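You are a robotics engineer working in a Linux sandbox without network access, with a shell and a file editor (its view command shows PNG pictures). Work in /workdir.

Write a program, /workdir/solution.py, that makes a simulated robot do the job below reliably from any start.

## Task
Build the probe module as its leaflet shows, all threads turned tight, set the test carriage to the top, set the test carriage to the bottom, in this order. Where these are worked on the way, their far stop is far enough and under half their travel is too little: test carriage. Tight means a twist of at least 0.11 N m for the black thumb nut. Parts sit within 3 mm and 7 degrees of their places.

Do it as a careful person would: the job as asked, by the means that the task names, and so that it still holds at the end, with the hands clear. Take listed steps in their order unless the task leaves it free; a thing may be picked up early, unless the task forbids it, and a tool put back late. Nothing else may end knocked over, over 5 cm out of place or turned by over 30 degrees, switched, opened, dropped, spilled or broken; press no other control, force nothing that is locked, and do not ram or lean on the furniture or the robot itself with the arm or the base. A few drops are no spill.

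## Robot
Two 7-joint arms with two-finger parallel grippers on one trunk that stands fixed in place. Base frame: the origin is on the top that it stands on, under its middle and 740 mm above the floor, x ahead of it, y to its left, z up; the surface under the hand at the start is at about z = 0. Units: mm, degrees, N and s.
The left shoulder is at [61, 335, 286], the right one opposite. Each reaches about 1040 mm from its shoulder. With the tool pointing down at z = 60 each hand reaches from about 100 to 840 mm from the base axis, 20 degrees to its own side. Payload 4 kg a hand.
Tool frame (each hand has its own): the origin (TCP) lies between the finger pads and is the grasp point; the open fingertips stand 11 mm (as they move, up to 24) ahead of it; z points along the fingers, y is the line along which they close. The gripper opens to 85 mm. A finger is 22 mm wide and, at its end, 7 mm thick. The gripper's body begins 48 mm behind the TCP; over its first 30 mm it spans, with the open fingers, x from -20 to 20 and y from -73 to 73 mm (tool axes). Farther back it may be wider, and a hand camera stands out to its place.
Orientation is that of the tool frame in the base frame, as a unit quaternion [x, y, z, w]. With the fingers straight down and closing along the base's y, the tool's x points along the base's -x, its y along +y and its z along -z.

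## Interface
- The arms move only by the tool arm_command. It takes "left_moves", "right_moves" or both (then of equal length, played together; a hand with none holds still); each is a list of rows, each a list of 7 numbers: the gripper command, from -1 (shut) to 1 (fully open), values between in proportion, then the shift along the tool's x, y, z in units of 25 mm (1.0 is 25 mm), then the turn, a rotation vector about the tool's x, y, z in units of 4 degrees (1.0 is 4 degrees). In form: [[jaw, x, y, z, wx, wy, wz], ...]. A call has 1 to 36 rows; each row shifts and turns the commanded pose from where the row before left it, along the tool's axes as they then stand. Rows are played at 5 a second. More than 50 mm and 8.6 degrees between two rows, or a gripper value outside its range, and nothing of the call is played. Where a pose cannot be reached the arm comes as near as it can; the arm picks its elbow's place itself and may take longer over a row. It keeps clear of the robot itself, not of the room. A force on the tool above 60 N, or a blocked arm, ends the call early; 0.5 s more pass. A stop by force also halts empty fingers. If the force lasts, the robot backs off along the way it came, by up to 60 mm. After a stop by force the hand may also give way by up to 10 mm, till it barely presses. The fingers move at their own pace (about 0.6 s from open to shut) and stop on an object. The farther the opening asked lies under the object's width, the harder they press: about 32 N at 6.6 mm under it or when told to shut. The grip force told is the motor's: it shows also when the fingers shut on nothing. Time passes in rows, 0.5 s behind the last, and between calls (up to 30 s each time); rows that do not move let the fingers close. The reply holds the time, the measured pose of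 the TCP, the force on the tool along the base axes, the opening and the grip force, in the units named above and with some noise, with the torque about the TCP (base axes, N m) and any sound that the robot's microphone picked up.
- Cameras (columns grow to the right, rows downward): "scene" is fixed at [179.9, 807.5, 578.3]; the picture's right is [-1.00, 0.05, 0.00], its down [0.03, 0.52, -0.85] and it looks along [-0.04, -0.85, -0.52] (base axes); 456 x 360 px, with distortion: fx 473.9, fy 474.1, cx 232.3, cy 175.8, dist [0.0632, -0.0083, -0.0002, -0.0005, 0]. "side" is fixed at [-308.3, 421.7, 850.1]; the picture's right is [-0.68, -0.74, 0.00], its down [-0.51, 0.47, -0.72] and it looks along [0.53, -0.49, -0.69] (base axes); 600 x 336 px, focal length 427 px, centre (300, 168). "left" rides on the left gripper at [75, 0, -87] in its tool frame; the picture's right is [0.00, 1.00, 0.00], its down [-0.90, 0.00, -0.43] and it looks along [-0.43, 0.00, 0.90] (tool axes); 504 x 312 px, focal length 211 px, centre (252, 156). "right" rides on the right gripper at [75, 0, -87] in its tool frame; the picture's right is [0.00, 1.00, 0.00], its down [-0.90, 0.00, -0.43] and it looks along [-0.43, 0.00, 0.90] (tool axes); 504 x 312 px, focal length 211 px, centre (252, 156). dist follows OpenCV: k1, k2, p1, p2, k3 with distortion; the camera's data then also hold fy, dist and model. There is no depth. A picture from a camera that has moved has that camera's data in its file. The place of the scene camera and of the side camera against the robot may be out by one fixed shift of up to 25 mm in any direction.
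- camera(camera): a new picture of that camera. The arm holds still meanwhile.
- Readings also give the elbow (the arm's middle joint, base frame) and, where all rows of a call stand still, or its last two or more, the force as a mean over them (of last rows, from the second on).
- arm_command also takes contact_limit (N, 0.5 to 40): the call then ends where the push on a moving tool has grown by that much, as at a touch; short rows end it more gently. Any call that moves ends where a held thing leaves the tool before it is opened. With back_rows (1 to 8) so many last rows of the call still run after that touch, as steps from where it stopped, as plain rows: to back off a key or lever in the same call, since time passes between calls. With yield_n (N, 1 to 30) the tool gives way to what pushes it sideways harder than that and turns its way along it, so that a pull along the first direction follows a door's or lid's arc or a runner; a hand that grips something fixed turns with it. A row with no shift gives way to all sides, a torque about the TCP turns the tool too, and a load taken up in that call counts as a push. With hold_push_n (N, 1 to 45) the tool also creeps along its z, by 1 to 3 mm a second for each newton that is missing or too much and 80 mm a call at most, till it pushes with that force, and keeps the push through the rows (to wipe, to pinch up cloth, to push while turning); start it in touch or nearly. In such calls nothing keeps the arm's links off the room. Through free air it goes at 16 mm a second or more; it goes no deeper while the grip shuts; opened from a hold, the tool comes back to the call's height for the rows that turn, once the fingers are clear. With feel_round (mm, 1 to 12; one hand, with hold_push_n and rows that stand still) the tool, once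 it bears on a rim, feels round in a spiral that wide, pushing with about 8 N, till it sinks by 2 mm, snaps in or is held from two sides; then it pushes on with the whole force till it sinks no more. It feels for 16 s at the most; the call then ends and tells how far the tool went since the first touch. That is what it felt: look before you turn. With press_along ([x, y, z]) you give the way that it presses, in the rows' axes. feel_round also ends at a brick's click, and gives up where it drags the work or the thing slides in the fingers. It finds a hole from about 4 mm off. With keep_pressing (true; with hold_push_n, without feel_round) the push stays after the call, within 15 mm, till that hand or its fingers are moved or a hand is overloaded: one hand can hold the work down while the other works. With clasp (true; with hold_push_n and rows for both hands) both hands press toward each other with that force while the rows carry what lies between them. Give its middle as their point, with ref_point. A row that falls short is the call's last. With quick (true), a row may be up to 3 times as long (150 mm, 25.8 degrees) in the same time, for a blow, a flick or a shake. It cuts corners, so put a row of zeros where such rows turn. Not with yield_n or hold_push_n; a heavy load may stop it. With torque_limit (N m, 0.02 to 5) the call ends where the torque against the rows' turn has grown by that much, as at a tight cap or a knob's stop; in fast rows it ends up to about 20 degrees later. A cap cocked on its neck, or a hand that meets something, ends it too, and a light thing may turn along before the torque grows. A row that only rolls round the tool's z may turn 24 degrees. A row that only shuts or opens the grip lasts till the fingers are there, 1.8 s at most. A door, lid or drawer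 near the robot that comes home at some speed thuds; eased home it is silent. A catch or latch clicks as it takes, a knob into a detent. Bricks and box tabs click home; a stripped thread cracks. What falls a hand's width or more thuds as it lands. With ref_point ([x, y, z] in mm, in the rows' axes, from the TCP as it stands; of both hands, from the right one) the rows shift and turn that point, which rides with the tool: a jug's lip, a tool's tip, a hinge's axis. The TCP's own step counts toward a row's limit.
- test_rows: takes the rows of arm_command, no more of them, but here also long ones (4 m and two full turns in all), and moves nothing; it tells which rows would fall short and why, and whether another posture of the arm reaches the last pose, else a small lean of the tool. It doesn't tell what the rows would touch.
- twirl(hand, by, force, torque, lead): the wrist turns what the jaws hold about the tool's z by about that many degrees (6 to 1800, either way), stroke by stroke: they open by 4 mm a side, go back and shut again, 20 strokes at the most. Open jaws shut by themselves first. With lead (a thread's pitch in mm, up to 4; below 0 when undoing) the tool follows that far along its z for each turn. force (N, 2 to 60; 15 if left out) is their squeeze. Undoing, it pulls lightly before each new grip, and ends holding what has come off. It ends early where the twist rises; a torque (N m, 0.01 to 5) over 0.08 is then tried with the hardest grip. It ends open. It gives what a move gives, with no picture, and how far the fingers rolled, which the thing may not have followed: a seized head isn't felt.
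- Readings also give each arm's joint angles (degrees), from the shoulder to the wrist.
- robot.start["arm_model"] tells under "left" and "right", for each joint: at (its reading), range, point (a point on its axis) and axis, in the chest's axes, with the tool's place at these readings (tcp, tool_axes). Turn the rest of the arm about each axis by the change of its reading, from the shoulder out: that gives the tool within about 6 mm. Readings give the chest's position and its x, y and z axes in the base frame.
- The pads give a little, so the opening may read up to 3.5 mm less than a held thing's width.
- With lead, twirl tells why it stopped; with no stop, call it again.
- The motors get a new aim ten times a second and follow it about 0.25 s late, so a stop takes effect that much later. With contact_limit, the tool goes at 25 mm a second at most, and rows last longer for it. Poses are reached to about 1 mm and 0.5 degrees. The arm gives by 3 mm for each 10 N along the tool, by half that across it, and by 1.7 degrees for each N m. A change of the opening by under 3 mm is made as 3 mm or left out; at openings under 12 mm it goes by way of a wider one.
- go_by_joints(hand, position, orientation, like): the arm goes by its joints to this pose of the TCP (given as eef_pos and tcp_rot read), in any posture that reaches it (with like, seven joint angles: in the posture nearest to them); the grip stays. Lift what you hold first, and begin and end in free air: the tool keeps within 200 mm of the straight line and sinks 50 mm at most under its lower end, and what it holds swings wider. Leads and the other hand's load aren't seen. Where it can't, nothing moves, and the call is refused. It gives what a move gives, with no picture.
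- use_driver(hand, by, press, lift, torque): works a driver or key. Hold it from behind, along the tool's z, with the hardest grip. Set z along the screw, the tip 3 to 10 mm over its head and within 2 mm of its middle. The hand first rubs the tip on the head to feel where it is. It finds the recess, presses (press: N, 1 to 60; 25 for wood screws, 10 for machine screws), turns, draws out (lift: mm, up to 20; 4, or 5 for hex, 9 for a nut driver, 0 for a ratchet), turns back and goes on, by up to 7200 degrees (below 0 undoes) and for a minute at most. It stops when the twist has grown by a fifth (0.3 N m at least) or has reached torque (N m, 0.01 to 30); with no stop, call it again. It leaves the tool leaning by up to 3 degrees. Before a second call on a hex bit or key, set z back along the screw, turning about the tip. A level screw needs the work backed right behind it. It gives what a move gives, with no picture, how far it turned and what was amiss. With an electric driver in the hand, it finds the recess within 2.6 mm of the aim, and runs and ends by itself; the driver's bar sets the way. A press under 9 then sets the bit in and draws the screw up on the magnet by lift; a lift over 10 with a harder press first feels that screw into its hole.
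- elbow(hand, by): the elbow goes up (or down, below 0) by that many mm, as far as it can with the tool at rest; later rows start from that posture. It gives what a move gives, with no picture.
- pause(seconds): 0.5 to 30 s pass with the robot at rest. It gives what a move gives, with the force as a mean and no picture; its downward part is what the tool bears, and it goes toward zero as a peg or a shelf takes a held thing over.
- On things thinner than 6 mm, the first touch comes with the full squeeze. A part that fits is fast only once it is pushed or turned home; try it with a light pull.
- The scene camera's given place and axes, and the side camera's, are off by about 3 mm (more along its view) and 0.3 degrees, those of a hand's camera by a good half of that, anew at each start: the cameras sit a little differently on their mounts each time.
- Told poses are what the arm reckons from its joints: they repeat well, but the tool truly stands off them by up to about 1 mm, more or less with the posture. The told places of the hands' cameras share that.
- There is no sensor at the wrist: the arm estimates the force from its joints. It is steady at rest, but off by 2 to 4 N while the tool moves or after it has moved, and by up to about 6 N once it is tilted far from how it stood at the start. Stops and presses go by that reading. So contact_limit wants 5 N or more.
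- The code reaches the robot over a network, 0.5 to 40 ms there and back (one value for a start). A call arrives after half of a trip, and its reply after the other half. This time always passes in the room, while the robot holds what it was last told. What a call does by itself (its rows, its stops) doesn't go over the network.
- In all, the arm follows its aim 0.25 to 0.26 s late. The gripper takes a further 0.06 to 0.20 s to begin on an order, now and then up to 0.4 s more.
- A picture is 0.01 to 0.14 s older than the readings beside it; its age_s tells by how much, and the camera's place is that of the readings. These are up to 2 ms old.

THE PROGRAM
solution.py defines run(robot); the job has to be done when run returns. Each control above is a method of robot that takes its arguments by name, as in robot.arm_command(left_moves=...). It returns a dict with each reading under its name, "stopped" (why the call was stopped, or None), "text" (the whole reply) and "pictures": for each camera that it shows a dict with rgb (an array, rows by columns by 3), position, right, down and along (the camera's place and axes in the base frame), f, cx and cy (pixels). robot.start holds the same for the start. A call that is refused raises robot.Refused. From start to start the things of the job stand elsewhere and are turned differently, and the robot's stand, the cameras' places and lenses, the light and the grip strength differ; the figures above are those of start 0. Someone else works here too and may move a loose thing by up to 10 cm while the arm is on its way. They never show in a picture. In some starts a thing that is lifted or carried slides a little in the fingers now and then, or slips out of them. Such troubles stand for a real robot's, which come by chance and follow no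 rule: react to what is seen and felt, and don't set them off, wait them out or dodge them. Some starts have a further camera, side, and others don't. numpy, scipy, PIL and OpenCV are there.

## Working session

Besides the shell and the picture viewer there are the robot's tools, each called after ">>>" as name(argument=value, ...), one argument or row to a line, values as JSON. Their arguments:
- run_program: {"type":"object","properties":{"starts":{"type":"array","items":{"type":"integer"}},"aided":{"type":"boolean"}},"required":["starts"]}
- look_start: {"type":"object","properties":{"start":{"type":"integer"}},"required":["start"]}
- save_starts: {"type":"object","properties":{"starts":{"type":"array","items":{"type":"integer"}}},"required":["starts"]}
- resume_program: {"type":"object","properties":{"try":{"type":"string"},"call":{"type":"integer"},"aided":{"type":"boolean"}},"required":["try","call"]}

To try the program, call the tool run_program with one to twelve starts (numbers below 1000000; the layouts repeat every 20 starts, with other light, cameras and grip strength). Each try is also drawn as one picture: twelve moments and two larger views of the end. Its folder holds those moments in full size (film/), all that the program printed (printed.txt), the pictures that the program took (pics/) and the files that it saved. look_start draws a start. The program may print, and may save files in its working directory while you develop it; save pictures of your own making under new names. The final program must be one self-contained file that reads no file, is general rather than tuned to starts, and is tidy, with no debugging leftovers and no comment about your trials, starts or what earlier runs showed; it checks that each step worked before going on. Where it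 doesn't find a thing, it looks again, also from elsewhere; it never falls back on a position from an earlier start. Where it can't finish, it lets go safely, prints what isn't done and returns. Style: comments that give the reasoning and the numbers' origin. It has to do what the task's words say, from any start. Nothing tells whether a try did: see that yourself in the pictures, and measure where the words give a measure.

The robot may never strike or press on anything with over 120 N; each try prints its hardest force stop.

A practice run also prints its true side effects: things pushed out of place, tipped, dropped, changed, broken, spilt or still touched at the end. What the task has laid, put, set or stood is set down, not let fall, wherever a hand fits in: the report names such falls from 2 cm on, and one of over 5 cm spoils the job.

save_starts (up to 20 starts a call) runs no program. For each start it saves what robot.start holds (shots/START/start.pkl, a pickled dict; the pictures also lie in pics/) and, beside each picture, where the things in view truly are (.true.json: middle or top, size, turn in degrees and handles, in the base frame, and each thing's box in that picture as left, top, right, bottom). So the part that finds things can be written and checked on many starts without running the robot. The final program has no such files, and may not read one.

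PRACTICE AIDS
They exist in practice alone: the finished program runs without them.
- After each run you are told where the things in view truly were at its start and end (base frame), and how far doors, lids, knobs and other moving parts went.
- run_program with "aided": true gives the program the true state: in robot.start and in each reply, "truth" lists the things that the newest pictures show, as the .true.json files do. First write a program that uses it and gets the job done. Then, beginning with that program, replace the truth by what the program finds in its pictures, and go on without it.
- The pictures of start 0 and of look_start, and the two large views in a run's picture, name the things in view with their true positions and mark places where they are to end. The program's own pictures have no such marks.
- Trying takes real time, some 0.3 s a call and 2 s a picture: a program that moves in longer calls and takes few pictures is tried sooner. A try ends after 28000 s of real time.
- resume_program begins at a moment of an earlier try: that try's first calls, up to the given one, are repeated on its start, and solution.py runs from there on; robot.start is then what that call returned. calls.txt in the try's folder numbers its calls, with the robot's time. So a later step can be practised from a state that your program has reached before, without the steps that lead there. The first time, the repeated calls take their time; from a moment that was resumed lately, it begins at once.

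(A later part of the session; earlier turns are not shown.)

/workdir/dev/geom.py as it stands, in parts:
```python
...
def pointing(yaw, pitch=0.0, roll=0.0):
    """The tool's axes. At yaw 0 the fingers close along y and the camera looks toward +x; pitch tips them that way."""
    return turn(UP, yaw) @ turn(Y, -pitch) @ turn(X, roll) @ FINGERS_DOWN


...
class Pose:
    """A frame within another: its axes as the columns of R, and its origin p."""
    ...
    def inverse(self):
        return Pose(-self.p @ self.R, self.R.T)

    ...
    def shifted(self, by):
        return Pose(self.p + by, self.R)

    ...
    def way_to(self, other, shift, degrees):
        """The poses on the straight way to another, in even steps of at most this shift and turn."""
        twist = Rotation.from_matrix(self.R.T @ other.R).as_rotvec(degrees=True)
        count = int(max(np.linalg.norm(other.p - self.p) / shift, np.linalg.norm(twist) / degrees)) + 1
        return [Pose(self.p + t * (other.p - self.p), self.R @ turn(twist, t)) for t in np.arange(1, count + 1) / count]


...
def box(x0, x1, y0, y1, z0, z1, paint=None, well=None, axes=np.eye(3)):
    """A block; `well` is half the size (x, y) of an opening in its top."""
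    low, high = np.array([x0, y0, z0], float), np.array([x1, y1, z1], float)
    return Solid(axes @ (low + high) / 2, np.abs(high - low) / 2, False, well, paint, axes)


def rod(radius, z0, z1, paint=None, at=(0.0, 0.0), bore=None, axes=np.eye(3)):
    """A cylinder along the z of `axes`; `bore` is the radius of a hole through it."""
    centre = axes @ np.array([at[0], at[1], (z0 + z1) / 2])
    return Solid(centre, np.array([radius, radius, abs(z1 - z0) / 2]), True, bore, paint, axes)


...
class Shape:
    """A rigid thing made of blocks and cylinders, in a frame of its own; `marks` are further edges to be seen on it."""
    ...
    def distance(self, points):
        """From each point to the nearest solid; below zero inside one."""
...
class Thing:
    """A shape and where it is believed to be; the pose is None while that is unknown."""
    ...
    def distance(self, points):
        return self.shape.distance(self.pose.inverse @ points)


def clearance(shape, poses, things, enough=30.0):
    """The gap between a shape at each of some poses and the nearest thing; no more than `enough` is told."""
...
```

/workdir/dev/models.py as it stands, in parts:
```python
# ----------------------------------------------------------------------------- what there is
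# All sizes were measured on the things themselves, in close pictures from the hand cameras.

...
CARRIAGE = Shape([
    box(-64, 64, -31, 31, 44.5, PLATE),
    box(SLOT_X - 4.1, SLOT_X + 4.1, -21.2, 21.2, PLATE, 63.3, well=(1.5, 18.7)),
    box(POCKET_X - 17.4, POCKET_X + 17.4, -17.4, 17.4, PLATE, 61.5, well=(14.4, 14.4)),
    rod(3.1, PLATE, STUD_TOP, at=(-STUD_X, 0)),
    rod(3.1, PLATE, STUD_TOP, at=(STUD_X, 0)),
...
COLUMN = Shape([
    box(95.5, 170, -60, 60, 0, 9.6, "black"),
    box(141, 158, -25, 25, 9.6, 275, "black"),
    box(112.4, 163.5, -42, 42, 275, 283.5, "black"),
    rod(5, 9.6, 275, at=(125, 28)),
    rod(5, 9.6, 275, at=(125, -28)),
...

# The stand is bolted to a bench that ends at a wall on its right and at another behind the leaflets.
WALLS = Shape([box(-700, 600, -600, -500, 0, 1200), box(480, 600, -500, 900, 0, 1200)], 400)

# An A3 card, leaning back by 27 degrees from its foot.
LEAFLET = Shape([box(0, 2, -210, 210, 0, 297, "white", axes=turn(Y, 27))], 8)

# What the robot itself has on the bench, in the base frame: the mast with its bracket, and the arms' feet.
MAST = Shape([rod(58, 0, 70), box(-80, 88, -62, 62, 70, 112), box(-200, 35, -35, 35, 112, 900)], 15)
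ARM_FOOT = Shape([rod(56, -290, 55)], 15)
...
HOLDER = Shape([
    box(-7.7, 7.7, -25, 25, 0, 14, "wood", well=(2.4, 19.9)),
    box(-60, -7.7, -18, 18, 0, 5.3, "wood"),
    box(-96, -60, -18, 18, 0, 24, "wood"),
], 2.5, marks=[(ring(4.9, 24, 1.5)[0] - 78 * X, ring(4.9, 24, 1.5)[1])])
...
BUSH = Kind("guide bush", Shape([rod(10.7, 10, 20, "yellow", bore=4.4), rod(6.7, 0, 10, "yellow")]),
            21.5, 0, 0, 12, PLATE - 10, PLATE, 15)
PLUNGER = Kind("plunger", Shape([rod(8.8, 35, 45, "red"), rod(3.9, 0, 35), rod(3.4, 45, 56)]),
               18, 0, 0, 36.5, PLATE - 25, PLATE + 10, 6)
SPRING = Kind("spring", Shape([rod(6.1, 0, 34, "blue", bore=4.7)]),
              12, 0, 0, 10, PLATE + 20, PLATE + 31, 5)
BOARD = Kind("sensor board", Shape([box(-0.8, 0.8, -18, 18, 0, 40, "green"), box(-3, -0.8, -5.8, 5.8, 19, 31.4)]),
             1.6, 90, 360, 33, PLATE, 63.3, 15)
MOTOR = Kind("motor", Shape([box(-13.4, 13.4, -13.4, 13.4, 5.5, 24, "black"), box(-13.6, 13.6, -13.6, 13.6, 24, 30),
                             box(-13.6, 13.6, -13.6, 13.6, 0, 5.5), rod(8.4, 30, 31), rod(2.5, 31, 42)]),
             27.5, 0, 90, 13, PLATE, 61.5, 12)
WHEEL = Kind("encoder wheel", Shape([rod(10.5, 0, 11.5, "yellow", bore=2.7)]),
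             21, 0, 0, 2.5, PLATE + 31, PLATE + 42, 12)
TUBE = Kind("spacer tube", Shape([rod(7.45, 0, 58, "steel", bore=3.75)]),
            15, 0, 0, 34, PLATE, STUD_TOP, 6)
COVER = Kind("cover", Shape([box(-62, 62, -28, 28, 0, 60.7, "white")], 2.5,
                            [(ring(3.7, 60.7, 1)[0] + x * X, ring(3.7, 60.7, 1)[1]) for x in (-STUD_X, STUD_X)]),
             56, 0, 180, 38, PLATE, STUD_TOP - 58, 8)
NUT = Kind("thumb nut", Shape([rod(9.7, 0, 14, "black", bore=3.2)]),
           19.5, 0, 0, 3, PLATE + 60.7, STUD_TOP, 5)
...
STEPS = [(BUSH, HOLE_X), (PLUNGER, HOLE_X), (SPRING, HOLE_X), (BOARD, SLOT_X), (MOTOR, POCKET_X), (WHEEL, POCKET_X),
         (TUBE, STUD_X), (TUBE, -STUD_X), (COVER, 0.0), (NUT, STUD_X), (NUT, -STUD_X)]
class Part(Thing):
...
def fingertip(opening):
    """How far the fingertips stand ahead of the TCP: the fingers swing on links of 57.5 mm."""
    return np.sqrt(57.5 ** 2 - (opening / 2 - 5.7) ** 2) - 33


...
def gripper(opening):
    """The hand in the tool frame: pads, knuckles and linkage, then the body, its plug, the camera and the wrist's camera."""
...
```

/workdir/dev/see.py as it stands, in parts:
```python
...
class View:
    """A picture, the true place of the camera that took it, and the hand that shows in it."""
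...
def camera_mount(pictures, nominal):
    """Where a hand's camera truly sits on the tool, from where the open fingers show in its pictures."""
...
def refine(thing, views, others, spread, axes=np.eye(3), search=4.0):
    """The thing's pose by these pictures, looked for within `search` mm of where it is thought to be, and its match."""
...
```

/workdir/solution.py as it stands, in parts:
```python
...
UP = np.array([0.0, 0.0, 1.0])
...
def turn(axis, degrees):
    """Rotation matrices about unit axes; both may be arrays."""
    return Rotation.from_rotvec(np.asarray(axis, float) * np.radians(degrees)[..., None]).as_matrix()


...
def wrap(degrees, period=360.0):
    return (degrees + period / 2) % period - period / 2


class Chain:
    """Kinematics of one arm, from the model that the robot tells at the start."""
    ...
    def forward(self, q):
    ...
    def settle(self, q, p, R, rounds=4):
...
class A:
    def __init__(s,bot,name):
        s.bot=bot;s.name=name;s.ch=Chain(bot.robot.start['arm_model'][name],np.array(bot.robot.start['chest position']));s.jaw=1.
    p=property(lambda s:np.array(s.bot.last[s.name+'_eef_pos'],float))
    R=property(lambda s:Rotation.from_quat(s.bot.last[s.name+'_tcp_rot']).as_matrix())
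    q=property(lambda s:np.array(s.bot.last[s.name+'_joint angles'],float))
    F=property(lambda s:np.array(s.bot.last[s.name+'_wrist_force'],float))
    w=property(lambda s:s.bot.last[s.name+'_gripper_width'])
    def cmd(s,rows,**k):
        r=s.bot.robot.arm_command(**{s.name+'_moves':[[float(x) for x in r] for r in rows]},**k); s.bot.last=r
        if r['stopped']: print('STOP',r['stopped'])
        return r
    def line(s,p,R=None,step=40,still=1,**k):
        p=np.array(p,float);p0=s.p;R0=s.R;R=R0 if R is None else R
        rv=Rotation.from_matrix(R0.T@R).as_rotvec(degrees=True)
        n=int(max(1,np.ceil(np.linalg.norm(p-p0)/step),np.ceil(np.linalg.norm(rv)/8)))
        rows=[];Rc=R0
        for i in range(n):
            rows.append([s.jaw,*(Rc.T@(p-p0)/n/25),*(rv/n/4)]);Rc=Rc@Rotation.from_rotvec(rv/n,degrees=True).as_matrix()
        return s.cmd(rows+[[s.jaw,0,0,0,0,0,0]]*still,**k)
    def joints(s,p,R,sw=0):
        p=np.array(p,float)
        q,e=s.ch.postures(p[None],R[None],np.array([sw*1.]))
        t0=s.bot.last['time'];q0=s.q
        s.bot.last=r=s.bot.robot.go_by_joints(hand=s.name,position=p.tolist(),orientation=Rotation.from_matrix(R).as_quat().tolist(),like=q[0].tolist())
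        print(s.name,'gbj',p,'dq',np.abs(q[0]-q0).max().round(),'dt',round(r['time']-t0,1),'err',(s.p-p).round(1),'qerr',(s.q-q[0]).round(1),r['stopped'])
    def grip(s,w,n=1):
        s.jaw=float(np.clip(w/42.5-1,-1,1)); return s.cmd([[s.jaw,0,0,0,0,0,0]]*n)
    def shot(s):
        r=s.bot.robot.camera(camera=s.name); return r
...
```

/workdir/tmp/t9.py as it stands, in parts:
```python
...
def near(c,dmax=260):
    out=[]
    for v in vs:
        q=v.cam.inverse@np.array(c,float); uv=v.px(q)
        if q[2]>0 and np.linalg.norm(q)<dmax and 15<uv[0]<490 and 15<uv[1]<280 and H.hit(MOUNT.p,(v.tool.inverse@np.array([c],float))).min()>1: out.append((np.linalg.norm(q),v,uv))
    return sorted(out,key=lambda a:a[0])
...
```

View /workdir/tmp/a.png

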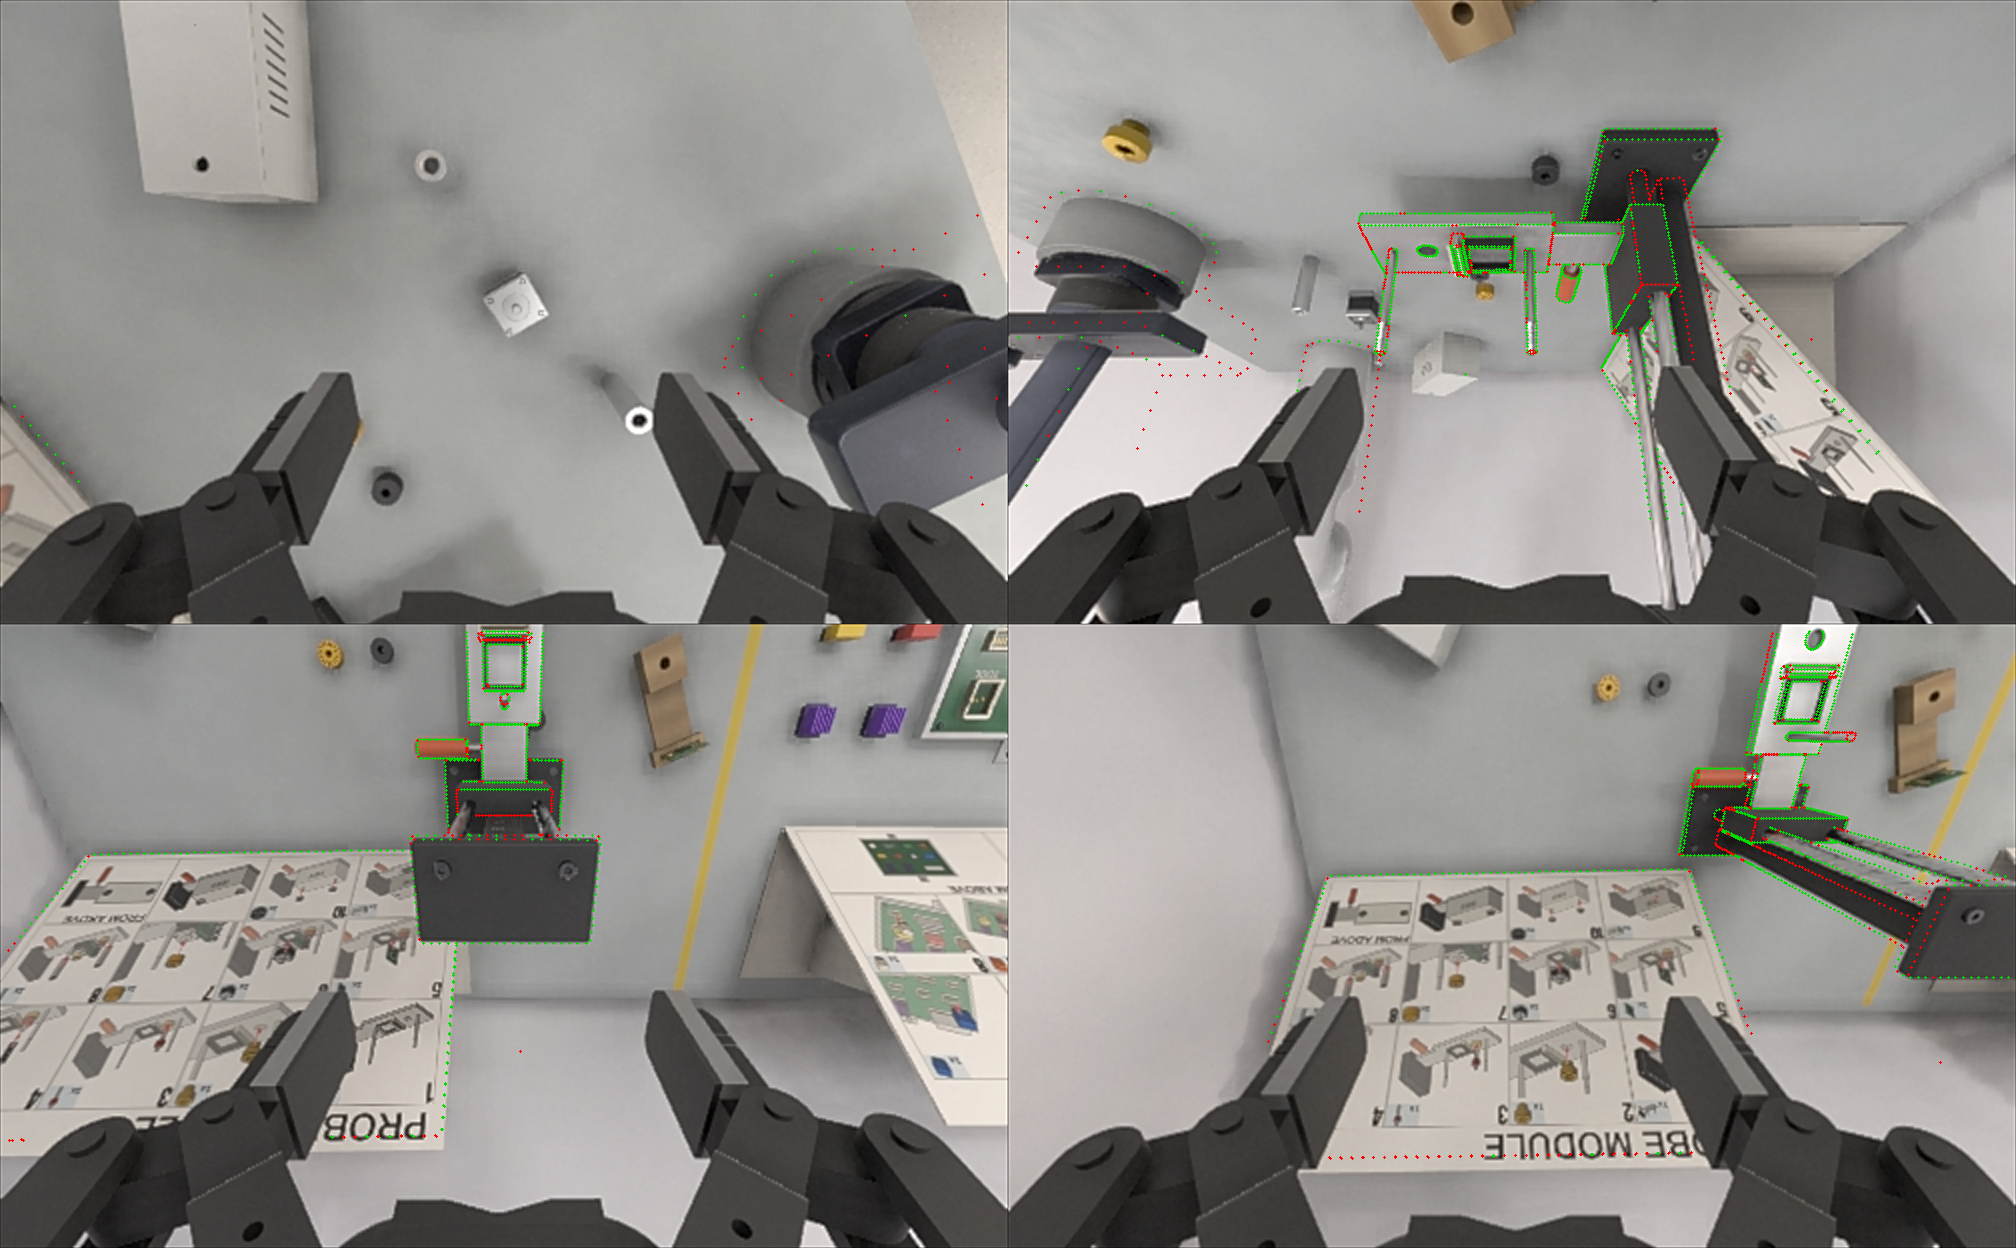

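```bash
cd /workdir/dev; python - <<'E'
s=open('models.py').read()
s=s.replace('''# The stand is bolted to a bench that ends at a wall on its right and at another behind the leaflets.
WALLS = Shape([box(-700, 600, -600, -500, 0, 1200), box(480, 600, -500, 900, 0, 1200)], 400)''','''# The stand is bolted to its bench, half a metre from the wall that the bench ends at.
WALL = Shape([box(-700, 600, -600, -500, 0, 1200)], 400)''')
s=s.replace('''# An A3 card, leaning back by 27 degrees from its foot.
LEAFLET = Shape([box(0, 2, -210, 210, 0, 297, "white", axes=turn(Y, 27))], 8)''','''# A card that leans back by 30 degrees from its foot.
LEAFLET = Shape([box(0, 2, -210, 210, 0, 306, "white", axes=turn(Y, 30))], 8)''')
s=s.replace("MAST = Shape([rod(58, 0, 70), box(-80, 88, -62, 62, 70, 112), box(-200, 35, -35, 35, 112, 900)], 15)","MAST = Shape([rod(54, 0, 70), box(-80, 72, -54, 54, 70, 104), box(-300, 10, -35, 35, 104, 900)], 15)")
open('models.py','w').write(s)
E
cat > arm.py <<'E'

# ----------------------------------------------------------------------------- the arms

class Trouble(Exception):
    """A step did not go as planned."""


class Link:
    """The robot and its latest readings."""

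    def __init__(self, robot):
        self.robot, self.readings = robot, robot.start

    def call(self, control, **arguments):
        try:
            self.readings = getattr(self.robot, control)(**arguments)
        except self.robot.Refused as refusal:
            raise Trouble(f"{control} was refused: {refusal}") from None
        return self.readings["stopped"]


class Arm:
    """One arm with its hand and camera."""

    FAST = (45, 8)    # mm and degrees a row, just under the controller's limit

    def __init__(self, link, name):
        self.link, self.name = link, name
        start = link.robot.start
        self.chain = Chain(start["arm_model"][name], np.array(start["chest position"], float))
        self.side = np.sign(self.chain.shoulder[1])
        self.asked = 85.0    # the opening last asked for
        self.part = self.grip = None    # what the hand holds, and its pose in the tool frame
        picture = start["pictures"][name]
        self.nominal = self.pose.inverse @ self.told(picture)
        self.mount = camera_mount([picture], self.nominal)

    def reading(self, what):
        return np.array(self.link.readings[f"{self.name}_{what}"], float)

    @property
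    def pose(self):
        return Pose(self.reading("eef_pos"), Rotation.from_quat(self.reading("tcp_rot")).as_matrix())

    @property
    def joints(self):
        return self.reading("joint angles")

    @property
    def opening(self):
        return float(self.reading("gripper_width"))

    @property
    def hand(self):
        return gripper(int(np.clip(round(self.opening), 0, 85)))

    @staticmethod
    def told(picture):
        axes = np.array([picture["right"], picture["down"], picture["along"]]).T
        return Pose(picture["position"], Rotation.from_matrix(axes).as_matrix())

    def picture(self):
        return self.link.robot.camera(camera=self.name)["pictures"][self.name]

    def view(self, picture):
        tool = self.told(picture) @ self.nominal.inverse
        view = View(picture, tool @ self.mount, [Thing(self.hand, tool)])
        view.tool = tool
        return view

    def look(self):
        return self.view(self.picture())

    def play(self, poses, rest=1, **options):
        """One row to each pose, then rows that stand still, so that the readings after them are settled."""
        jaw, rows, before = self.asked / 42.5 - 1, [], self.pose
        for pose in poses:
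            step = before.inverse @ pose
            rows.append([jaw, *(step.p / 25).tolist(), *(Rotation.from_matrix(step.R).as_rotvec(degrees=True) / 4).tolist()])
            before = pose
        rows += [[jaw, 0, 0, 0, 0, 0, 0]] * rest
        for first in range(0, len(rows), 36):
            stopped = self.link.call("arm_command", **{f"{self.name}_moves": rows[first:first + 36]}, **options)
            if stopped:
                return stopped
        return None

    def slide(self, *stations, pace=FAST):
        """Goes straight from station to station through free air."""
        poses = [self.pose]
        for station in stations:
            poses += poses[-1].way_to(station, *pace)
        stopped = self.play(poses[1:])
        if stopped:
            raise Trouble(f"the {self.name} arm was stopped: {stopped}")
        if np.linalg.norm(self.pose.p - stations[-1].p) > 5:
            raise Trouble(f"the {self.name} arm fell short")

    def swing(self, posture):
        """Goes to a posture by the joints."""
        p, R = (a[0] for a in self.chain.forward(posture)[:2])
        stopped = self.link.call("go_by_joints", hand=self.name, position=p.tolist(),
                                 orientation=Rotation.from_matrix(R).as_quat().tolist(), like=posture.tolist())
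        if stopped:
            raise Trouble(f"the {self.name} arm was stopped: {stopped}")

    def set_opening(self, opening):
        self.asked = float(opening)
        return self.play([], rest=2)

    def limbs(self, postures):
        """Balls of about LIMB mm along the upper arm, the forearm and the wrist, for each posture."""
        tcp, tool, points, _ = self.chain.forward(postures)
        corners = [points[:, 1], points[:, 3], points[:, 5], tcp - 190 * tool[:, :, 2]]
        shares = [np.linspace(0.3, 1, 6), np.linspace(0.15, 1, 7), np.linspace(0.25, 1, 4)]
        return np.concatenate([a[:, None] + t[:, None] * (b - a)[:, None] for a, b, t in zip(corners, corners[1:], shares)], 1)

    def as_things(self):
        """The arm as it stands, for the other one to keep clear of."""
        balls = self.limbs(self.joints)[0]
        limbs = Shape([rod(50, z - 45, z + 45, at=(x, y)) for x, y, z in balls], 100)
        return [Thing(limbs, Pose()), Thing(self.hand, self.pose)]


# ----------------------------------------------------------------------------- planning moves

LIMB = np.repeat([50.0, 46.0, 40.0], [6, 7, 4])
SWIVELS = np.arange(-75.0, 76, 15)    # of the elbow about the line from shoulder to wrist; 0 is elbow up


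def limb_gaps(arm, postures, things):
    balls = arm.limbs(postures)
    gap = balls[..., 2].copy()
    for thing in things:
        if thing.shape.radius > 40:
            gap = np.minimum(gap, thing.distance(balls))
    return (gap - LIMB).min(1)


def reach(arm, routes, things, start=None):
    """For each route (a list of tool poses), the posture to begin it in, and a cost in seconds; inf where there is none.

    Rows keep the elbow near its swivel, so a route is checked with one swivel throughout.
    """
    count, stations = len(routes), len(routes[0])
    p = np.repeat([pose.p for route in routes for pose in route], len(SWIVELS), 0)
    R = np.repeat([pose.R for route in routes for pose in route], len(SWIVELS), 0)
    q, error = arm.chain.postures(p, R, np.tile(SWIVELS, count * stations))
    slack = np.minimum(q - arm.chain.range[:, 0], arm.chain.range[:, 1] - q).min(1)
    good = (error < 2) & (slack > 4) & (q[:, 3] > 20)
    gap = np.zeros(len(q))
    if good.any():
        gap[good] = limb_gaps(arm, q[good], things)
    strain = np.where(good & (gap > 8), 0.4 * np.maximum(15 - slack, 0) + 0.15 * np.maximum(30 - gap, 0), np.inf)
    q = q.reshape(count, stations, len(SWIVELS), 7)
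    cost = strain.reshape(q.shape[:3]).max(1) + np.abs(SWIVELS) / 30
    cost[(np.abs(np.diff(q, axis=1)) > 50).any((1, 3))] = np.inf
    cost += np.abs(q[:, 0] - (arm.joints if start is None else start)).max(-1) / 40
    best = cost.argmin(1)
    return q[np.arange(count), 0, best], cost[np.arange(count), best]


def hand_gaps(shape, poses, things, load=None):
    """The gap between the hand (and a `load` in its frame) and the bench or the nearest thing, at each tool pose."""
    gap = np.minimum(clearance(shape, poses, things), [(pose @ shape.skin)[:, 2].min() for pose in poses])
    if load:
        gap = np.minimum(gap, hand_gaps(load.shape, [pose @ load.pose for pose in poses], things))
    return gap


def way_is_clear(arm, a, b, things):
    """Whether the arm passes from one posture to another, all joints moving evenly, with 15 mm to spare."""
    count = int(np.abs(b - a).max() / 3) + 3
    postures = np.linspace(a, b, count)
    tcp, tool = arm.chain.forward(postures)[:2]
    load = arm.part and Thing(arm.part.shape, arm.grip)
    gap = np.minimum(hand_gaps(arm.hand, [Pose(p, R) for p, R in zip(tcp, tool)], things, load), limb_gaps(arm, postures, things))
    # An end that is nearer than that to something is left or reached without coming nearer still.
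    steps = 0.5 * np.arange(count)
    wanted = np.minimum(15, np.minimum(gap[0] + steps, gap[-1] + steps[::-1]) - 1)
    return bool((gap >= wanted).all() and tcp[:, 2].min() > min(tcp[0, 2], tcp[-1, 2]) - 40)


def travel(arm, goal, things):
    """Takes the arm to a posture, by way of postures above its start and its goal where the direct way is not clear."""

    def detours(posture):
        tcp, tool = arm.chain.forward(posture)[:2]
        shifts = np.array([[0, 0, 70], [-60, 0, 70], [0, 0, 160], [-90, 0, 160], [-60, 120, 160], [-60, -120, 160], [0, 0, 280]])
        q, error = arm.chain.settle(np.tile(posture, (len(shifts), 1)), tcp + shifts, tool, rounds=8)
        within = ((q > arm.chain.range[:, 0] + 3) & (q < arm.chain.range[:, 1] - 3)).all(1)
        return [posture, *q[within & (error < 2)]]

    @lru_cache(None)
    def clear(a, b):
        return way_is_clear(arm, np.array(a), np.array(b), things)

    start = arm.joints
    ways = [list(dict.fromkeys(map(tuple, (start, a, b, goal)))) for a in detours(start) for b in detours(goal)]
    ways.sort(key=lambda way: np.abs(np.diff(way, axis=0)).max(1, initial=0).sum() + 30 * len(way))
    for way in ways:
        if all(clear(a, b) for a, b in zip(way, way[1:])):
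            for a, b in zip(np.array(way), np.array(way[1:])):
                # Long swings go in pieces, since the controller refuses those that leave the straight line by much.
                for posture in np.linspace(a, b, int(np.abs(b - a)[:6].max() / 70) + 2)[1:]:
                    arm.swing(posture)
            return
    raise Trouble(f"no clear way for the {arm.name} arm")

E
cat > build.py <<'E'
import sys
mods=sys.argv[1:] or ['job']
src=''.join(open(f'/workdir/dev/{m}.py').read() for m in ['head','geom','chain','models','see']+(['find'] if __import__('os').path.exists('/workdir/dev/find.py') else [])+['arm']+mods)
open('/workdir/solution.py','w').write(src); compile(src,'s','exec'); print(len(src.splitlines()),'lines')
E
cat > e6.py <<'E'

import json,glob,time,pickle
np.set_printoptions(precision=2,suppress=True,linewidth=170)
NAMES={'brass guide bush':BUSH,'red probe plunger':PLUNGER,'blue coil spring':SPRING,'green sensor board':BOARD,'small square motor':MOTOR,'spacer tube':TUBE,'white module cover':COVER,'yellow encoder wheel':WHEEL,'black thumb nut':NUT}
class Job:
    def __init__(s,robot,start):
        s.link=Link(robot); s.arms=[Arm(s.link,n) for n in('left','right')]
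        T={}
        for f in glob.glob(f'/workdir/shots/{start}/pics/*.true.json'):
            for t in json.load(open(f))['things']: T[t['name']+str(t['centre'])]=t
        T=list(T.values()); get=lambda n:[t for t in T if t['name']==n]
        c=get('test carriage')[0]['centre']; S=Pose([c[0]-69.7,c[1]+2,0])
        s.carriage=Thing(CARRIAGE,S); l=get('probe module leaflet')[0]
        s.fixed=[s.carriage,Thing(COLUMN,S),Thing(WALL,S),Thing(MAST,Pose()),Thing(LEAFLET,Pose([*l['centre'][:2],0],turn(UP,l['yaw']+90.))@Pose([-96.5,0,0]))]+[Thing(ARM_FOOT,Pose(a.chain.shoulder)) for a in s.arms]
        s.parts=[]
        for n,k in NAMES.items():
            for t in get(n): s.parts.append(Part(k,Pose([*t['centre'][:2],0],turn(UP,t['yaw']+(90. if k in(COVER,BOARD) else 0.)))))
        s.fixed.append(Thing(HOLDER,[p for p in s.parts if p.kind is BOARD][0].pose))
        s.active=None
    def log(s,*a): print(f"[{s.link.readings['time']:6.1f}]",*a)
    def things(s,*but): return [t for t in s.fixed+s.parts if t.pose is not None and t not in but]
    def around(s,arm,*but): return s.things(*but)+[t for a in s.arms if a is not arm for t in a.as_things()]
    def park(s,arm):
        q,c=reach(arm,[[Pose([330,arm.side*330,560],pointing(0.))]],s.things()); travel(arm,q[0],s.around(arm))
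    def use(s,arm):
        if s.active is not arm:
            s.park([a for a in s.arms if a is not arm][0]); s.active=arm
    def grasp_pose(s,part,R):
        k=part.kind; down=-R[2,2]; side=abs(R[2,0]); g=part.pose@np.array([0,0,k.low])
        c=g+UP*(10*down+11*side); return Pose(c-R[:,2]*(fingertip(k.width)-10),R)
    def plan_pick(s,part,pitches=(0,)):
        k=part.kind; yaws=np.arange(0,360,15.) if not k.period else part.pose.yaw+k.heading+np.arange(0,360,min(k.period,180))
        opening=int(max(k.width+14,16)); things=s.things(part); opts=[]
        G=[(pt,s.grasp_pose(part,pointing(y,pt*1.))) for y in yaws for pt in pitches]
        routes=[]
        for pt,g in G:
            hover=g@Pose([0,0,-max(45,75-g.p[2]+fingertip(k.width))]); routes.append([hover@Pose([-70,0,-10]) if pt==0 else hover,hover,g])
        for arm in s.arms:
            q,c=reach(arm,routes,things)
            opts+=[(c[i]+abs(G[i][0])/5+(0 if arm is s.active else 4),i,arm,q[i]) for i in range(len(G)) if np.isfinite(c[i])]
        opts.sort(key=lambda o:o[0]); best=None
        for c,i,arm,q in opts:
            if best and c>best[0]: break
            a,h,g=routes[i]; gap=hand_gaps(gripper(opening),h.way_to(g,15,8),things).min(); high=hand_gaps(gripper(opening),[a]+a.way_to(h,25,8),s.things()).min()
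            if gap<1.5 or high<6: continue
            c+=max(0,8-clearance(gripper(opening),[g],things)[0])
            if not best or c<best[0]: best=(c,arm,q,routes[i],opening,gap)
        return best
    def pick(s,part,pitches=(0,)):
        t0=time.time(); c,arm,q,(a,h,g),opening,gap=s.plan_pick(part,pitches); s.log('PICK',part.kind.name,arm.name,'yaw',round(g.yaw),'tilt',round(180-g.tilt),'q',q.round(),'gap',round(gap,1),'cpu',round(time.time()-t0,1))
        s.use(arm); travel(arm,q,s.around(arm)); s.log('there',arm.pose.p-a.p)
        arm.asked=opening; arm.play([],rest=3); s.log('settled',arm.pose.p-a.p,arm.opening); v=[arm.look()]
        if a is not h: arm.slide(h); v.append(arm.look())
        old=part.pose; rel=old.inverse@g
        for vv in v: p,m=refine(part,[vv],s.things(part),[3,3,.01,.01,.01,3 if part.kind.period else .01]); s.log('  single',p.p-old.p,round(p.yaw-old.yaw,2),round(m,2))
        part.pose,m=refine(part,v,s.things(part),[3,3,.7,.01,.01,3 if part.kind.period else .01]); s.log('  both',part.pose.p-old.p,round(m,2))
        g=part.pose@rel; near=g@Pose([0,0,-25]); arm.slide(near); s.log('near',arm.pose.p-near.p)
        st=arm.play(near.way_to(g,5,8),contact_limit=8); s.log('down',st,arm.pose.p-g.p,arm.reading('wrist_force'))
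        arm.grip=arm.pose.inverse@part.pose
        st=arm.set_opening(0); s.log('shut',st,arm.opening,arm.reading('gripper_force'),arm.pose.p-g.p,arm.reading('wrist_force'))
        arm.part=part; part.pose=None
        if g.tilt>175: arm.slide(arm.pose.shifted([0,0,25]),pace=(8,8)); arm.slide(h.shifted([0,0,30]))
        else: arm.slide(g.shifted([0,0,4]),h.shifted([0,0,4]),pace=(10,8)); arm.slide(h.shifted([0,0,60]))
        s.inhand(arm,arm.look()); return arm
    def inhand(s,arm,v):
        t=Thing(arm.part.shape,v.tool@arm.grip); out=[]
        for sp in([3,.5,.01,.01,.01,.01],[3,.5,3,.01,3,.01]):
            p,m=refine(t,[v],[],sp,v.tool.R); d=v.tool.inverse@p; out+=[d.p-arm.grip.p,Rotation.from_matrix(d.R@arm.grip.R.T).as_rotvec(degrees=True)[1].round(1),round(m,2)]
        s.log('  in hand',*out,'w',arm.opening)
    def place(s,arm,x):
        part=arm.part;k=part.kind; yaws=np.arange(0,360,k.period or 7.5); things=s.things()
        def route(y):
            seat=s.carriage.pose@Pose([x,0,k.seat],turn(UP,y*1.)); t=seat@arm.grip.inverse; h=t.shifted([0,0,146-k.seat]); return [h@Pose([-70,0,0]),h,t]
        routes=[route(y) for y in yaws]; q,c=reach(arm,routes,things); opening=int(max(k.width+7,12)); best=None
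        for i in np.argsort(c)[:np.isfinite(c).sum()]:
            a,h,t=routes[i]; gap=hand_gaps(gripper(opening),[a,h]+h.way_to(t,15,8),things).min(); cc=c[i]+max(0,8-gap)+abs(wrap(t.yaw))/30
            if gap>.3 and(not best or cc<best[0]): best=(cc,i,gap)
        _,i,gap=best; a,h,t=routes[i]; s.log('PLACE yaw',round(t.yaw),'q',q[i].round(),'gap',round(gap,1))
        travel(arm,q[i],s.around(arm)); arm.play([],rest=1); v=[arm.look()]; arm.slide(h); v.append(arm.look())
        for vv in v: s.inhand(arm,vv); vv.own.append(Thing(part.shape,vv.tool@arm.grip))
        S=s.carriage.pose; others=s.things(s.carriage)
        for vv in v: p,m=refine(s.carriage,[vv],others,[1,1,.01,.01,.01,.2]); s.log('  stand single',p.p-S.p,round(p.yaw,2),round(m,2))
        p,m=refine(s.carriage,v,others,[1,1,.7,.01,.01,.2]); s.log('  stand both',p.p-S.p,round(p.yaw,2),round(m,2))
        t=p@S.inverse@t; up=lambda z:t.shifted([0,0,z]); d=k.mouth-k.seat
        arm.slide(up(max(d+5,82 if k is COVER else 0))); s.log('over',arm.pose.p-t.p); arm.look()
        P=[arm.pose]
        for z,st in((d+2,4),(d-3,1.5),(2,4),(-2,1.2)): P+=P[-1].way_to(up(z),st,8)
        if k is NUT: P=arm.pose.way_to(up(d-6),1.2,8)
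        st=arm.play(P[1:],contact_limit=8); s.log('insert',st,arm.pose.p-t.p,arm.reading('wrist_force'),s.link.readings['text'][-200:] if st else '')
        if k is NUT: return t,opening
        if arm.pose.p[2]-t.p[2]>2:
            arm.look(); st=arm.play([],rest=3,hold_push_n=k.push+4,feel_round=4); s.log('feel',st,arm.pose.p-t.p,arm.reading('wrist_force'),s.link.readings['text'])
        st=arm.play([],rest=5,hold_push_n=k.push); s.log('press',st,arm.pose.p-t.p,arm.reading('wrist_force'),arm.opening,s.link.readings['text'] if k is BUSH else '')
        F=arm.reading('wrist_force'); arm.slide(arm.pose.shifted([0,0,max(0,F[2]-2)*.3])); s.log('ease',arm.pose.p-t.p,arm.reading('wrist_force'))
        arm.set_opening(opening); s.log('open',arm.pose.p-t.p,arm.reading('wrist_force'),arm.opening); arm.part=None
        part.pose=S@Pose([x,0,k.seat],turn(UP,yaws[i]*1.)); part.seated=True
        arm.slide(up(30),pace=(10,8)); arm.slide(Pose([*t.p[:2],175],t.R)); v=arm.look()
        p,m=refine(part,[v],s.things(part),[2,2,2,.01,.01,.01]); s.log('  seated',p.p-part.pose.p,round(m,2))
def run(robot):
    j=Job(robot,0)
    for a in j.arms: a.slide(a.pose.shifted([0,0,40]))
    for k,x in STEPS[:10]:
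        part=max([p for p in j.parts if p.kind is k and not p.seated],key=lambda p:j.carriage.distance(p.middle))
        arm=j.pick(part); j.place(arm,x)
E
python build.py e6; cd ../tmp; cat > fake.py <<'E'
# kinematic stand-in for the robot: checks planning code without the simulator
import pickle,numpy as np,sys,time,copy
from scipy.spatial.transform import Rotation
sys.path.insert(0,'/workdir'); import solution as S
class Fake:
    class Refused(Exception): pass
    def __init__(s,n):
        s.start=pickle.load(open(f'/workdir/shots/{n}/start.pkl','rb')); s.r=dict(s.start); s.width=None
        s.ch={a:S.Chain(s.start['arm_model'][a],np.array(s.start['chest position'])) for a in('left','right')}
    def pose(s,a): return S.Pose(s.r[a+'_eef_pos'],Rotation.from_quat(s.r[a+'_tcp_rot']).as_matrix())
    def put(s,a,P,q):
        s.r=dict(s.r); s.r[a+'_eef_pos']=P.p; s.r[a+'_tcp_rot']=Rotation.from_matrix(P.R).as_quat(); s.r[a+'_joint angles']=q
        rg=s.ch[a].range
        if ((q<rg[:,0])|(q>rg[:,1])).any(): print('  !!! joint limit',a,q.round())
    def arm_command(s,left_moves=None,right_moves=None,**k):
        for a,rows in(('left',left_moves),('right',right_moves)):
            if rows is None: continue
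            assert 1<=len(rows)<=36
            P=s.pose(a); q=np.array(s.r[a+'_joint angles'],float)
            for r in rows:
                r=np.array(r); assert np.linalg.norm(r[1:4])<=2 and -1<=r[0]<=1 and (np.linalg.norm(r[4:])<=2.15 or (abs(r[6])<=6 and not r[1:6].round(6).any())),r
                P=P@S.Pose(r[1:4]*25,S.turn(r[4:],4.)); q=s.ch[a].settle(q,P.p,P.R)[0][0]
            s.put(a,P,q); s.r[a+'_gripper_width']=max((r[0]+1)*42.5,(s.width or (lambda a:15))(a) if r[0]==-1 else 0); s.r['time']+=len(rows)*.2+.5
        return s.r
    def go_by_joints(s,hand,position,orientation,like):
        dq=np.abs(np.array(like)-s.r[hand+'_joint angles']).max()
        s.put(hand,S.Pose(position,Rotation.from_quat(orientation).as_matrix()),np.array(like)); s.r['time']+=dq/20+1; return s.r
    def camera(s,camera):
        p0=s.start['pictures'][camera]; T0=S.Pose(s.start[camera+'_eef_pos'],Rotation.from_quat(s.start[camera+'_tcp_rot']).as_matrix()); C=s.pose(camera)@T0.inverse@S.Arm.told(p0)
        return {'pictures':{camera:dict(p0,position=C.p,right=C.R[:,0],down=C.R[:,1],along=C.R[:,2],rgb=np.full_like(p0['rgb'],128))}}
if __name__=='__main__':
    S.refine=lambda t,*a,**k:(t.pose,1.)
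    t=time.time(); S.run(Fake(0)); print(time.time()-t)
E
export OMP_NUM_THREADS=1 OPENBLAS_NUM_THREADS=1; python fake.py 2>&1 | grep -E "PICK|PLACE|!!!|Error|line|Trouble|^[0-9]"
```

```text
864 lines
[   1.8] PICK guide bush right yaw 45 tilt 0 q [ 44.  70. -86.  90.  70.  86.  93.] gap 12.3 cpu 0.1
  !!! joint limit left [124. -31.  54.  60.  35. 134. 131.]
[  24.1] PLACE yaw 4 q [ 15.  64. -92.  89.  64.  92.  79.] gap 1.4
[  38.3] PICK plunger right yaw -30 tilt 0 q [ 36.  72. -83.  70.  71.  90.  45.] gap 30.0 cpu 0.1
  File "/workdir/tmp/fake.py", line 33, in <module>
  File "/workdir/solution.py", line 864, in run
  File "/workdir/solution.py", line 838, in place
    _,i,gap=best; a,h,t=routes[i]; s.log('PLACE yaw',round(t.yaw),'q',q[i].round(),'gap',round(gap,1))
TypeError: cannot unpack non-iterable NoneType object
```

```bash
cd /workdir/dev; python - <<'E'
s=open('e6.py').read()
s=s.replace("q,c=reach(arm,[[Pose([330,arm.side*330,560],pointing(0.))]],s.things()); travel(arm,q[0],s.around(arm))","travel(arm,np.array([0,-10,0,65,0,105,140.]),s.around(arm))")
s=s.replace("            if gap>.3 and","            if 0: print(round(t.yaw),gap,c[i])\n            if gap>.3 and")
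open('e6.py','w').write(s)
E
sed -i 's/if 0: print(round(t.yaw)/if 1: print(round(t.yaw)/' e6.py; python build.py e6; cd ../tmp; export OMP_NUM_THREADS=1 OPENBLAS_NUM_THREADS=1; python fake.py 2>&1 | tail -32 | cut -c1-150
```

```text
865 lines
right_wrist_force: [0.0, 0.0, 0.0]
right_moment: [0.0, 0.0, 0.0]
right_gripper_width: 85.2
right_gripper_force: 0.1
right_joint angles: [-11.0, 12.3, -40.1, 80.6, 7.8, 89.9, 151.3]
right_elbow: [143.1, -353.0, 698.0]
chest position: [-0.0, -0.0, 285.9]
chest axes: [[1.0, 0.0, 0.0], [0.0, 1.0, 0.0], [0.0, 0.0, 1.0]]
[  29.6] ease [ 0.  0. -2.] [0. 0. 0.]
[  30.5] open [ 0.  0. -2.] [0. 0. 0.] 28.0
[  33.1]   seated [0. 0. 0.] 1.0
[  33.1] PICK plunger right yaw -30 tilt 0 q [ 36.  72. -83.  70.  71.  90.  45.] gap 30.0 cpu 0.1
[  35.5] there [-0. -0. -0.]
[  36.6] settled [-0. -0. -0.] 32.0
[  37.7]   single [0. 0. 0.] 0.0 1.0
[  37.7]   single [0. 0. 0.] 0.0 1.0
[  37.7]   both [0. 0. 0.] 1.0
[  38.6] near [-0. -0.  0.]
[  40.3] down None [-0. -0.  0.] [0. 0. 0.]
[  41.2] shut None 15.0 0.1 [-0. -0.  0.] [0. 0. 0.]
[  43.8]   in hand [0. 0. 0.] 0.0 1.0 [0. 0. 0.] 0.0 1.0 w 15.0
Traceback (most recent call last):
  File "/workdir/tmp/fake.py", line 33, in <module>
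    t=time.time(); S.run(Fake(0)); print(time.time()-t)
                   ~~~~~^^^^^^^^^
  File "/workdir/solution.py", line 865, in run
    arm=j.pick(part); j.place(arm,x)
                      ~~~~~~~^^^^^^^
  File "/workdir/solution.py", line 839, in place
    _,i,gap=best; a,h,t=routes[i]; s.log('PLACE yaw',round(t.yaw),'q',q[i].round(),'gap',round(gap,1))
    ^^^^^^^
TypeError: cannot unpack non-iterable NoneType object
```

```bash
cd /workdir/tmp; export OMP_NUM_THREADS=1 OPENBLAS_NUM_THREADS=1; cat > t13.py <<'E'
from fake import *
np.set_printoptions(precision=0,suppress=True,linewidth=170)
j=S.Job(Fake(0),0); arm=j.arms[1]
for p in([201,55,207],[271,55,207],[271,55,90]):
    q,e=arm.chain.postures(np.tile(p,(11,1))*1.,np.tile(S.pointing(0.),(11,1,1)),S.SWIVELS); print(p); print(np.c_[S.SWIVELS,q,e,S.limb_gaps(arm,q,j.things())])
E
python t13.py
```

```text
[201, 55, 207]
[[-75. 120.  57. 102. 104. -56.  93. 168.   0. -78.]
 [-60. 121.  47.  91. 104. -48.  82. 160.   0. -59.]
 [-45. 119.  37.  78. 104. -39.  72. 150.   0. -26.]
 [-30. 111.  28.  61. 103. -27.  65. 138.   0.   6.]
 [-15.  96.  22.  35. 103. -14.  60. 125.   0.  12.]
 [  0.  70.  20.   0. 102.  -0.  58. 110.   0.  14.]
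 [ 15.  45.  24. -35. 101.  15.  60.  95.   0.  11.]
 [ 30.  31.  32. -59. 101.  30.  65.  81.   0.   5.]
 [ 45.  25.  41. -75. 100.  41.  72.  70.   0.   0.]
 [ 60.  23.  50. -87. 100.  51.  81.  60.   0.   1.]
 [ 75.  24.  60. -98. 100.  59.  92.  53.   0.   6.]]
[271, 55, 207]
[[-75. 108.  58.  99.  98. -57.  94. 174.   0. -68.]
 [-60. 108.  48.  88.  98. -49.  83. 166.   0. -61.]
 [-45. 106.  39.  74.  98. -39.  74. 157.   0. -17.]
 [-30.  98.  31.  56.  98. -27.  66. 146.   0.   5.]
 [-15.  83.  25.  31.  97. -14.  62. 133.   0.   9.]
 [  0.  61.  23.   0.  96.  -0.  60. 119.   0.  11.]
 [ 15.  40.  27. -31.  96.  15.  62. 105.   0.   8.]
 [ 30.  27.  34. -54.  95.  29.  67.  92.   0.   3.]
 [ 45.  20.  42. -71.  95.  42.  74.  81.   0.  -0.]
 [ 60.  18.  52. -84.  95.  52.  83.  72.   0.   1.]
 [ 75.  18.  61. -96.  95.  60.  93.  64.   0.   7.]]
[271, 55, 90]
[[-75. 107.  68.  90. 107. -69.  84. 179.   0. -81.]
 [-60. 105.  58.  78. 107. -61.  71. 174.   0. -66.]
 [-45. 100.  48.  64. 107. -51.  60. 166.   0. -49.]
 [-30.  92.  40.  47. 107. -38.  50. 154.   0.   2.]
 [-15.  78.  35.  25. 106. -21.  44. 138.   0.   3.]
 [  0.  61.  34.  -0. 105.   0.  41. 119.   0.   4.]
 [ 15.  44.  36. -25. 105.  21.  44.  99.   0.   2.]
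 [ 30.  32.  43. -46. 104.  39.  50.  83.   0.   0.]
 [ 45.  24.  51. -62. 104.  53.  60.  72.   0.   1.]
 [ 60.  20.  61. -76. 104.  63.  71.  64.   0.   7.]
 [ 75.  19.  71. -87. 104.  72.  83.  59.   0.  15.]]
```

```bash
cd /workdir/dev; sed -i 's/np.linspace(0.3, 1, 6), np.linspace(0.15, 1, 7)/np.linspace(0.4, 1, 6), np.linspace(0.15, 1, 7)/' arm.py; sed -i 's/if 1: print(round(t.yaw)/if 0: print(round(t.yaw)/' e6.py; python build.py e6; cd ../tmp; export OMP_NUM_THREADS=1 OPENBLAS_NUM_THREADS=1; python fake.py 2>&1 | grep -E "PICK|PLACE|!!!|Error|line|Trouble|^[0-9]"
```

```text
865 lines
[   1.8] PICK guide bush right yaw 15 tilt 0 q [ 78.  35.  -0.  97.   0.  48. 117.] gap 13.0 cpu 0.1
[  18.9] PLACE yaw -4 q [ 53.  29.   0.  92.  -0.  59. 123.] gap 1.5
[  33.2] PICK plunger right yaw -30 tilt 0 q [65. 47. -0. 72.  0. 62. 85.] gap 30.0 cpu 0.1
[  44.0] PLACE yaw 1 q [ 54.  28.   0.  89.  -0.  63. 128.] gap 2.6
[  60.4] PICK spring right yaw -30 tilt 0 q [67. 57. -0. 51.  0. 72. 83.] gap 10.5 cpu 0.1
[  72.1] PLACE yaw 2 q [ 54.  30.   0.  91.  -0.  59. 128.] gap 6.3
[  87.2] PICK sensor board right yaw -67 tilt 0 q [55. 50. -0. 66.  0. 65. 58.] gap 18.8 cpu 0.0
  File "/workdir/tmp/fake.py", line 33, in <module>
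  File "/workdir/solution.py", line 865, in run
  File "/workdir/solution.py", line 839, in place
    _,i,gap=best; a,h,t=routes[i]; s.log('PLACE yaw',round(t.yaw),'q',q[i].round(),'gap',round(gap,1))
TypeError: cannot unpack non-iterable NoneType object
```

```bash
cd /workdir/dev; sed -i 's/1.6, 90, 360, 33, PLATE, 63.3, 15/36, 0, 360, 19, PLATE, 63.3, 15/' models.py; python build.py e6; cd ../tmp; export OMP_NUM_THREADS=1 OPENBLAS_NUM_THREADS=1; python fake.py 2>&1 | grep -E "PICK|PLACE|!!!|Error|line|Trouble|^[0-9]"
```

```text
865 lines
[   1.8] PICK guide bush right yaw 15 tilt 0 q [ 78.  35.  -0.  97.   0.  48. 117.] gap 13.0 cpu 0.1
[  18.9] PLACE yaw -4 q [ 53.  29.   0.  92.  -0.  59. 123.] gap 1.5
[  33.2] PICK plunger right yaw -30 tilt 0 q [65. 47. -0. 72.  0. 62. 85.] gap 30.0 cpu 0.1
[  44.0] PLACE yaw 1 q [ 54.  28.   0.  89.  -0.  63. 128.] gap 2.6
[  60.4] PICK spring right yaw -30 tilt 0 q [67. 57. -0. 51.  0. 72. 83.] gap 10.5 cpu 0.1
[  72.1] PLACE yaw 2 q [ 54.  30.   0.  91.  -0.  59. 128.] gap 6.3
[  87.2] PICK sensor board right yaw 23 tilt 0 q [ 56.  68.  -0.  27.   0.  85. 146.] gap 7.0 cpu 0.0
  File "/workdir/tmp/fake.py", line 33, in <module>
  File "/workdir/solution.py", line 865, in run
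  File "/workdir/solution.py", line 839, in place
    _,i,gap=best; a,h,t=routes[i]; s.log('PLACE yaw',round(t.yaw),'q',q[i].round(),'gap',round(gap,1))
TypeError: cannot unpack non-iterable NoneType object
```

```bash
cd /workdir/dev; sed -i 's/if 0: print(round(t.yaw)/if k is BOARD: print("DBG",[(n,clearance(gripper(opening),[a,h,t],[o]).round(1)) for n,o in enumerate(things)],round(t.yaw)/' e6.py; python build.py e6; cd ../tmp; export OMP_NUM_THREADS=1 OPENBLAS_NUM_THREADS=1; python fake.py 2>&1 | grep -E "DBG" | cut -c1-600
```

```text
865 lines
DBG [(0, array([30. , 30. , 10.6])), (1, array([-12.1,  30. ,  30. ])), (2, array([30., 30., 30.])), (3, array([30., 30., 30.])), (4, array([30., 30., 30.])), (5, array([30., 30., 30.])), (6, array([30., 30., 30.])), (7, array([30., 30., 30.])), (8, array([30. , 30. , 17.7])), (9, array([30. , 30. , 16.3])), (10, array([30. , 30. , 17.1])), (11, array([30., 30., 30.])), (12, array([30., 30., 30.])), (13, array([30., 30., 30.])), (14, array([30., 30., 30.])), (15, array([30., 30., 30.])), (16, array([30., 30., 30.])), (17, array([30., 30., 30.]))] 0 -12.10000000000003 0.8991021708483953
```

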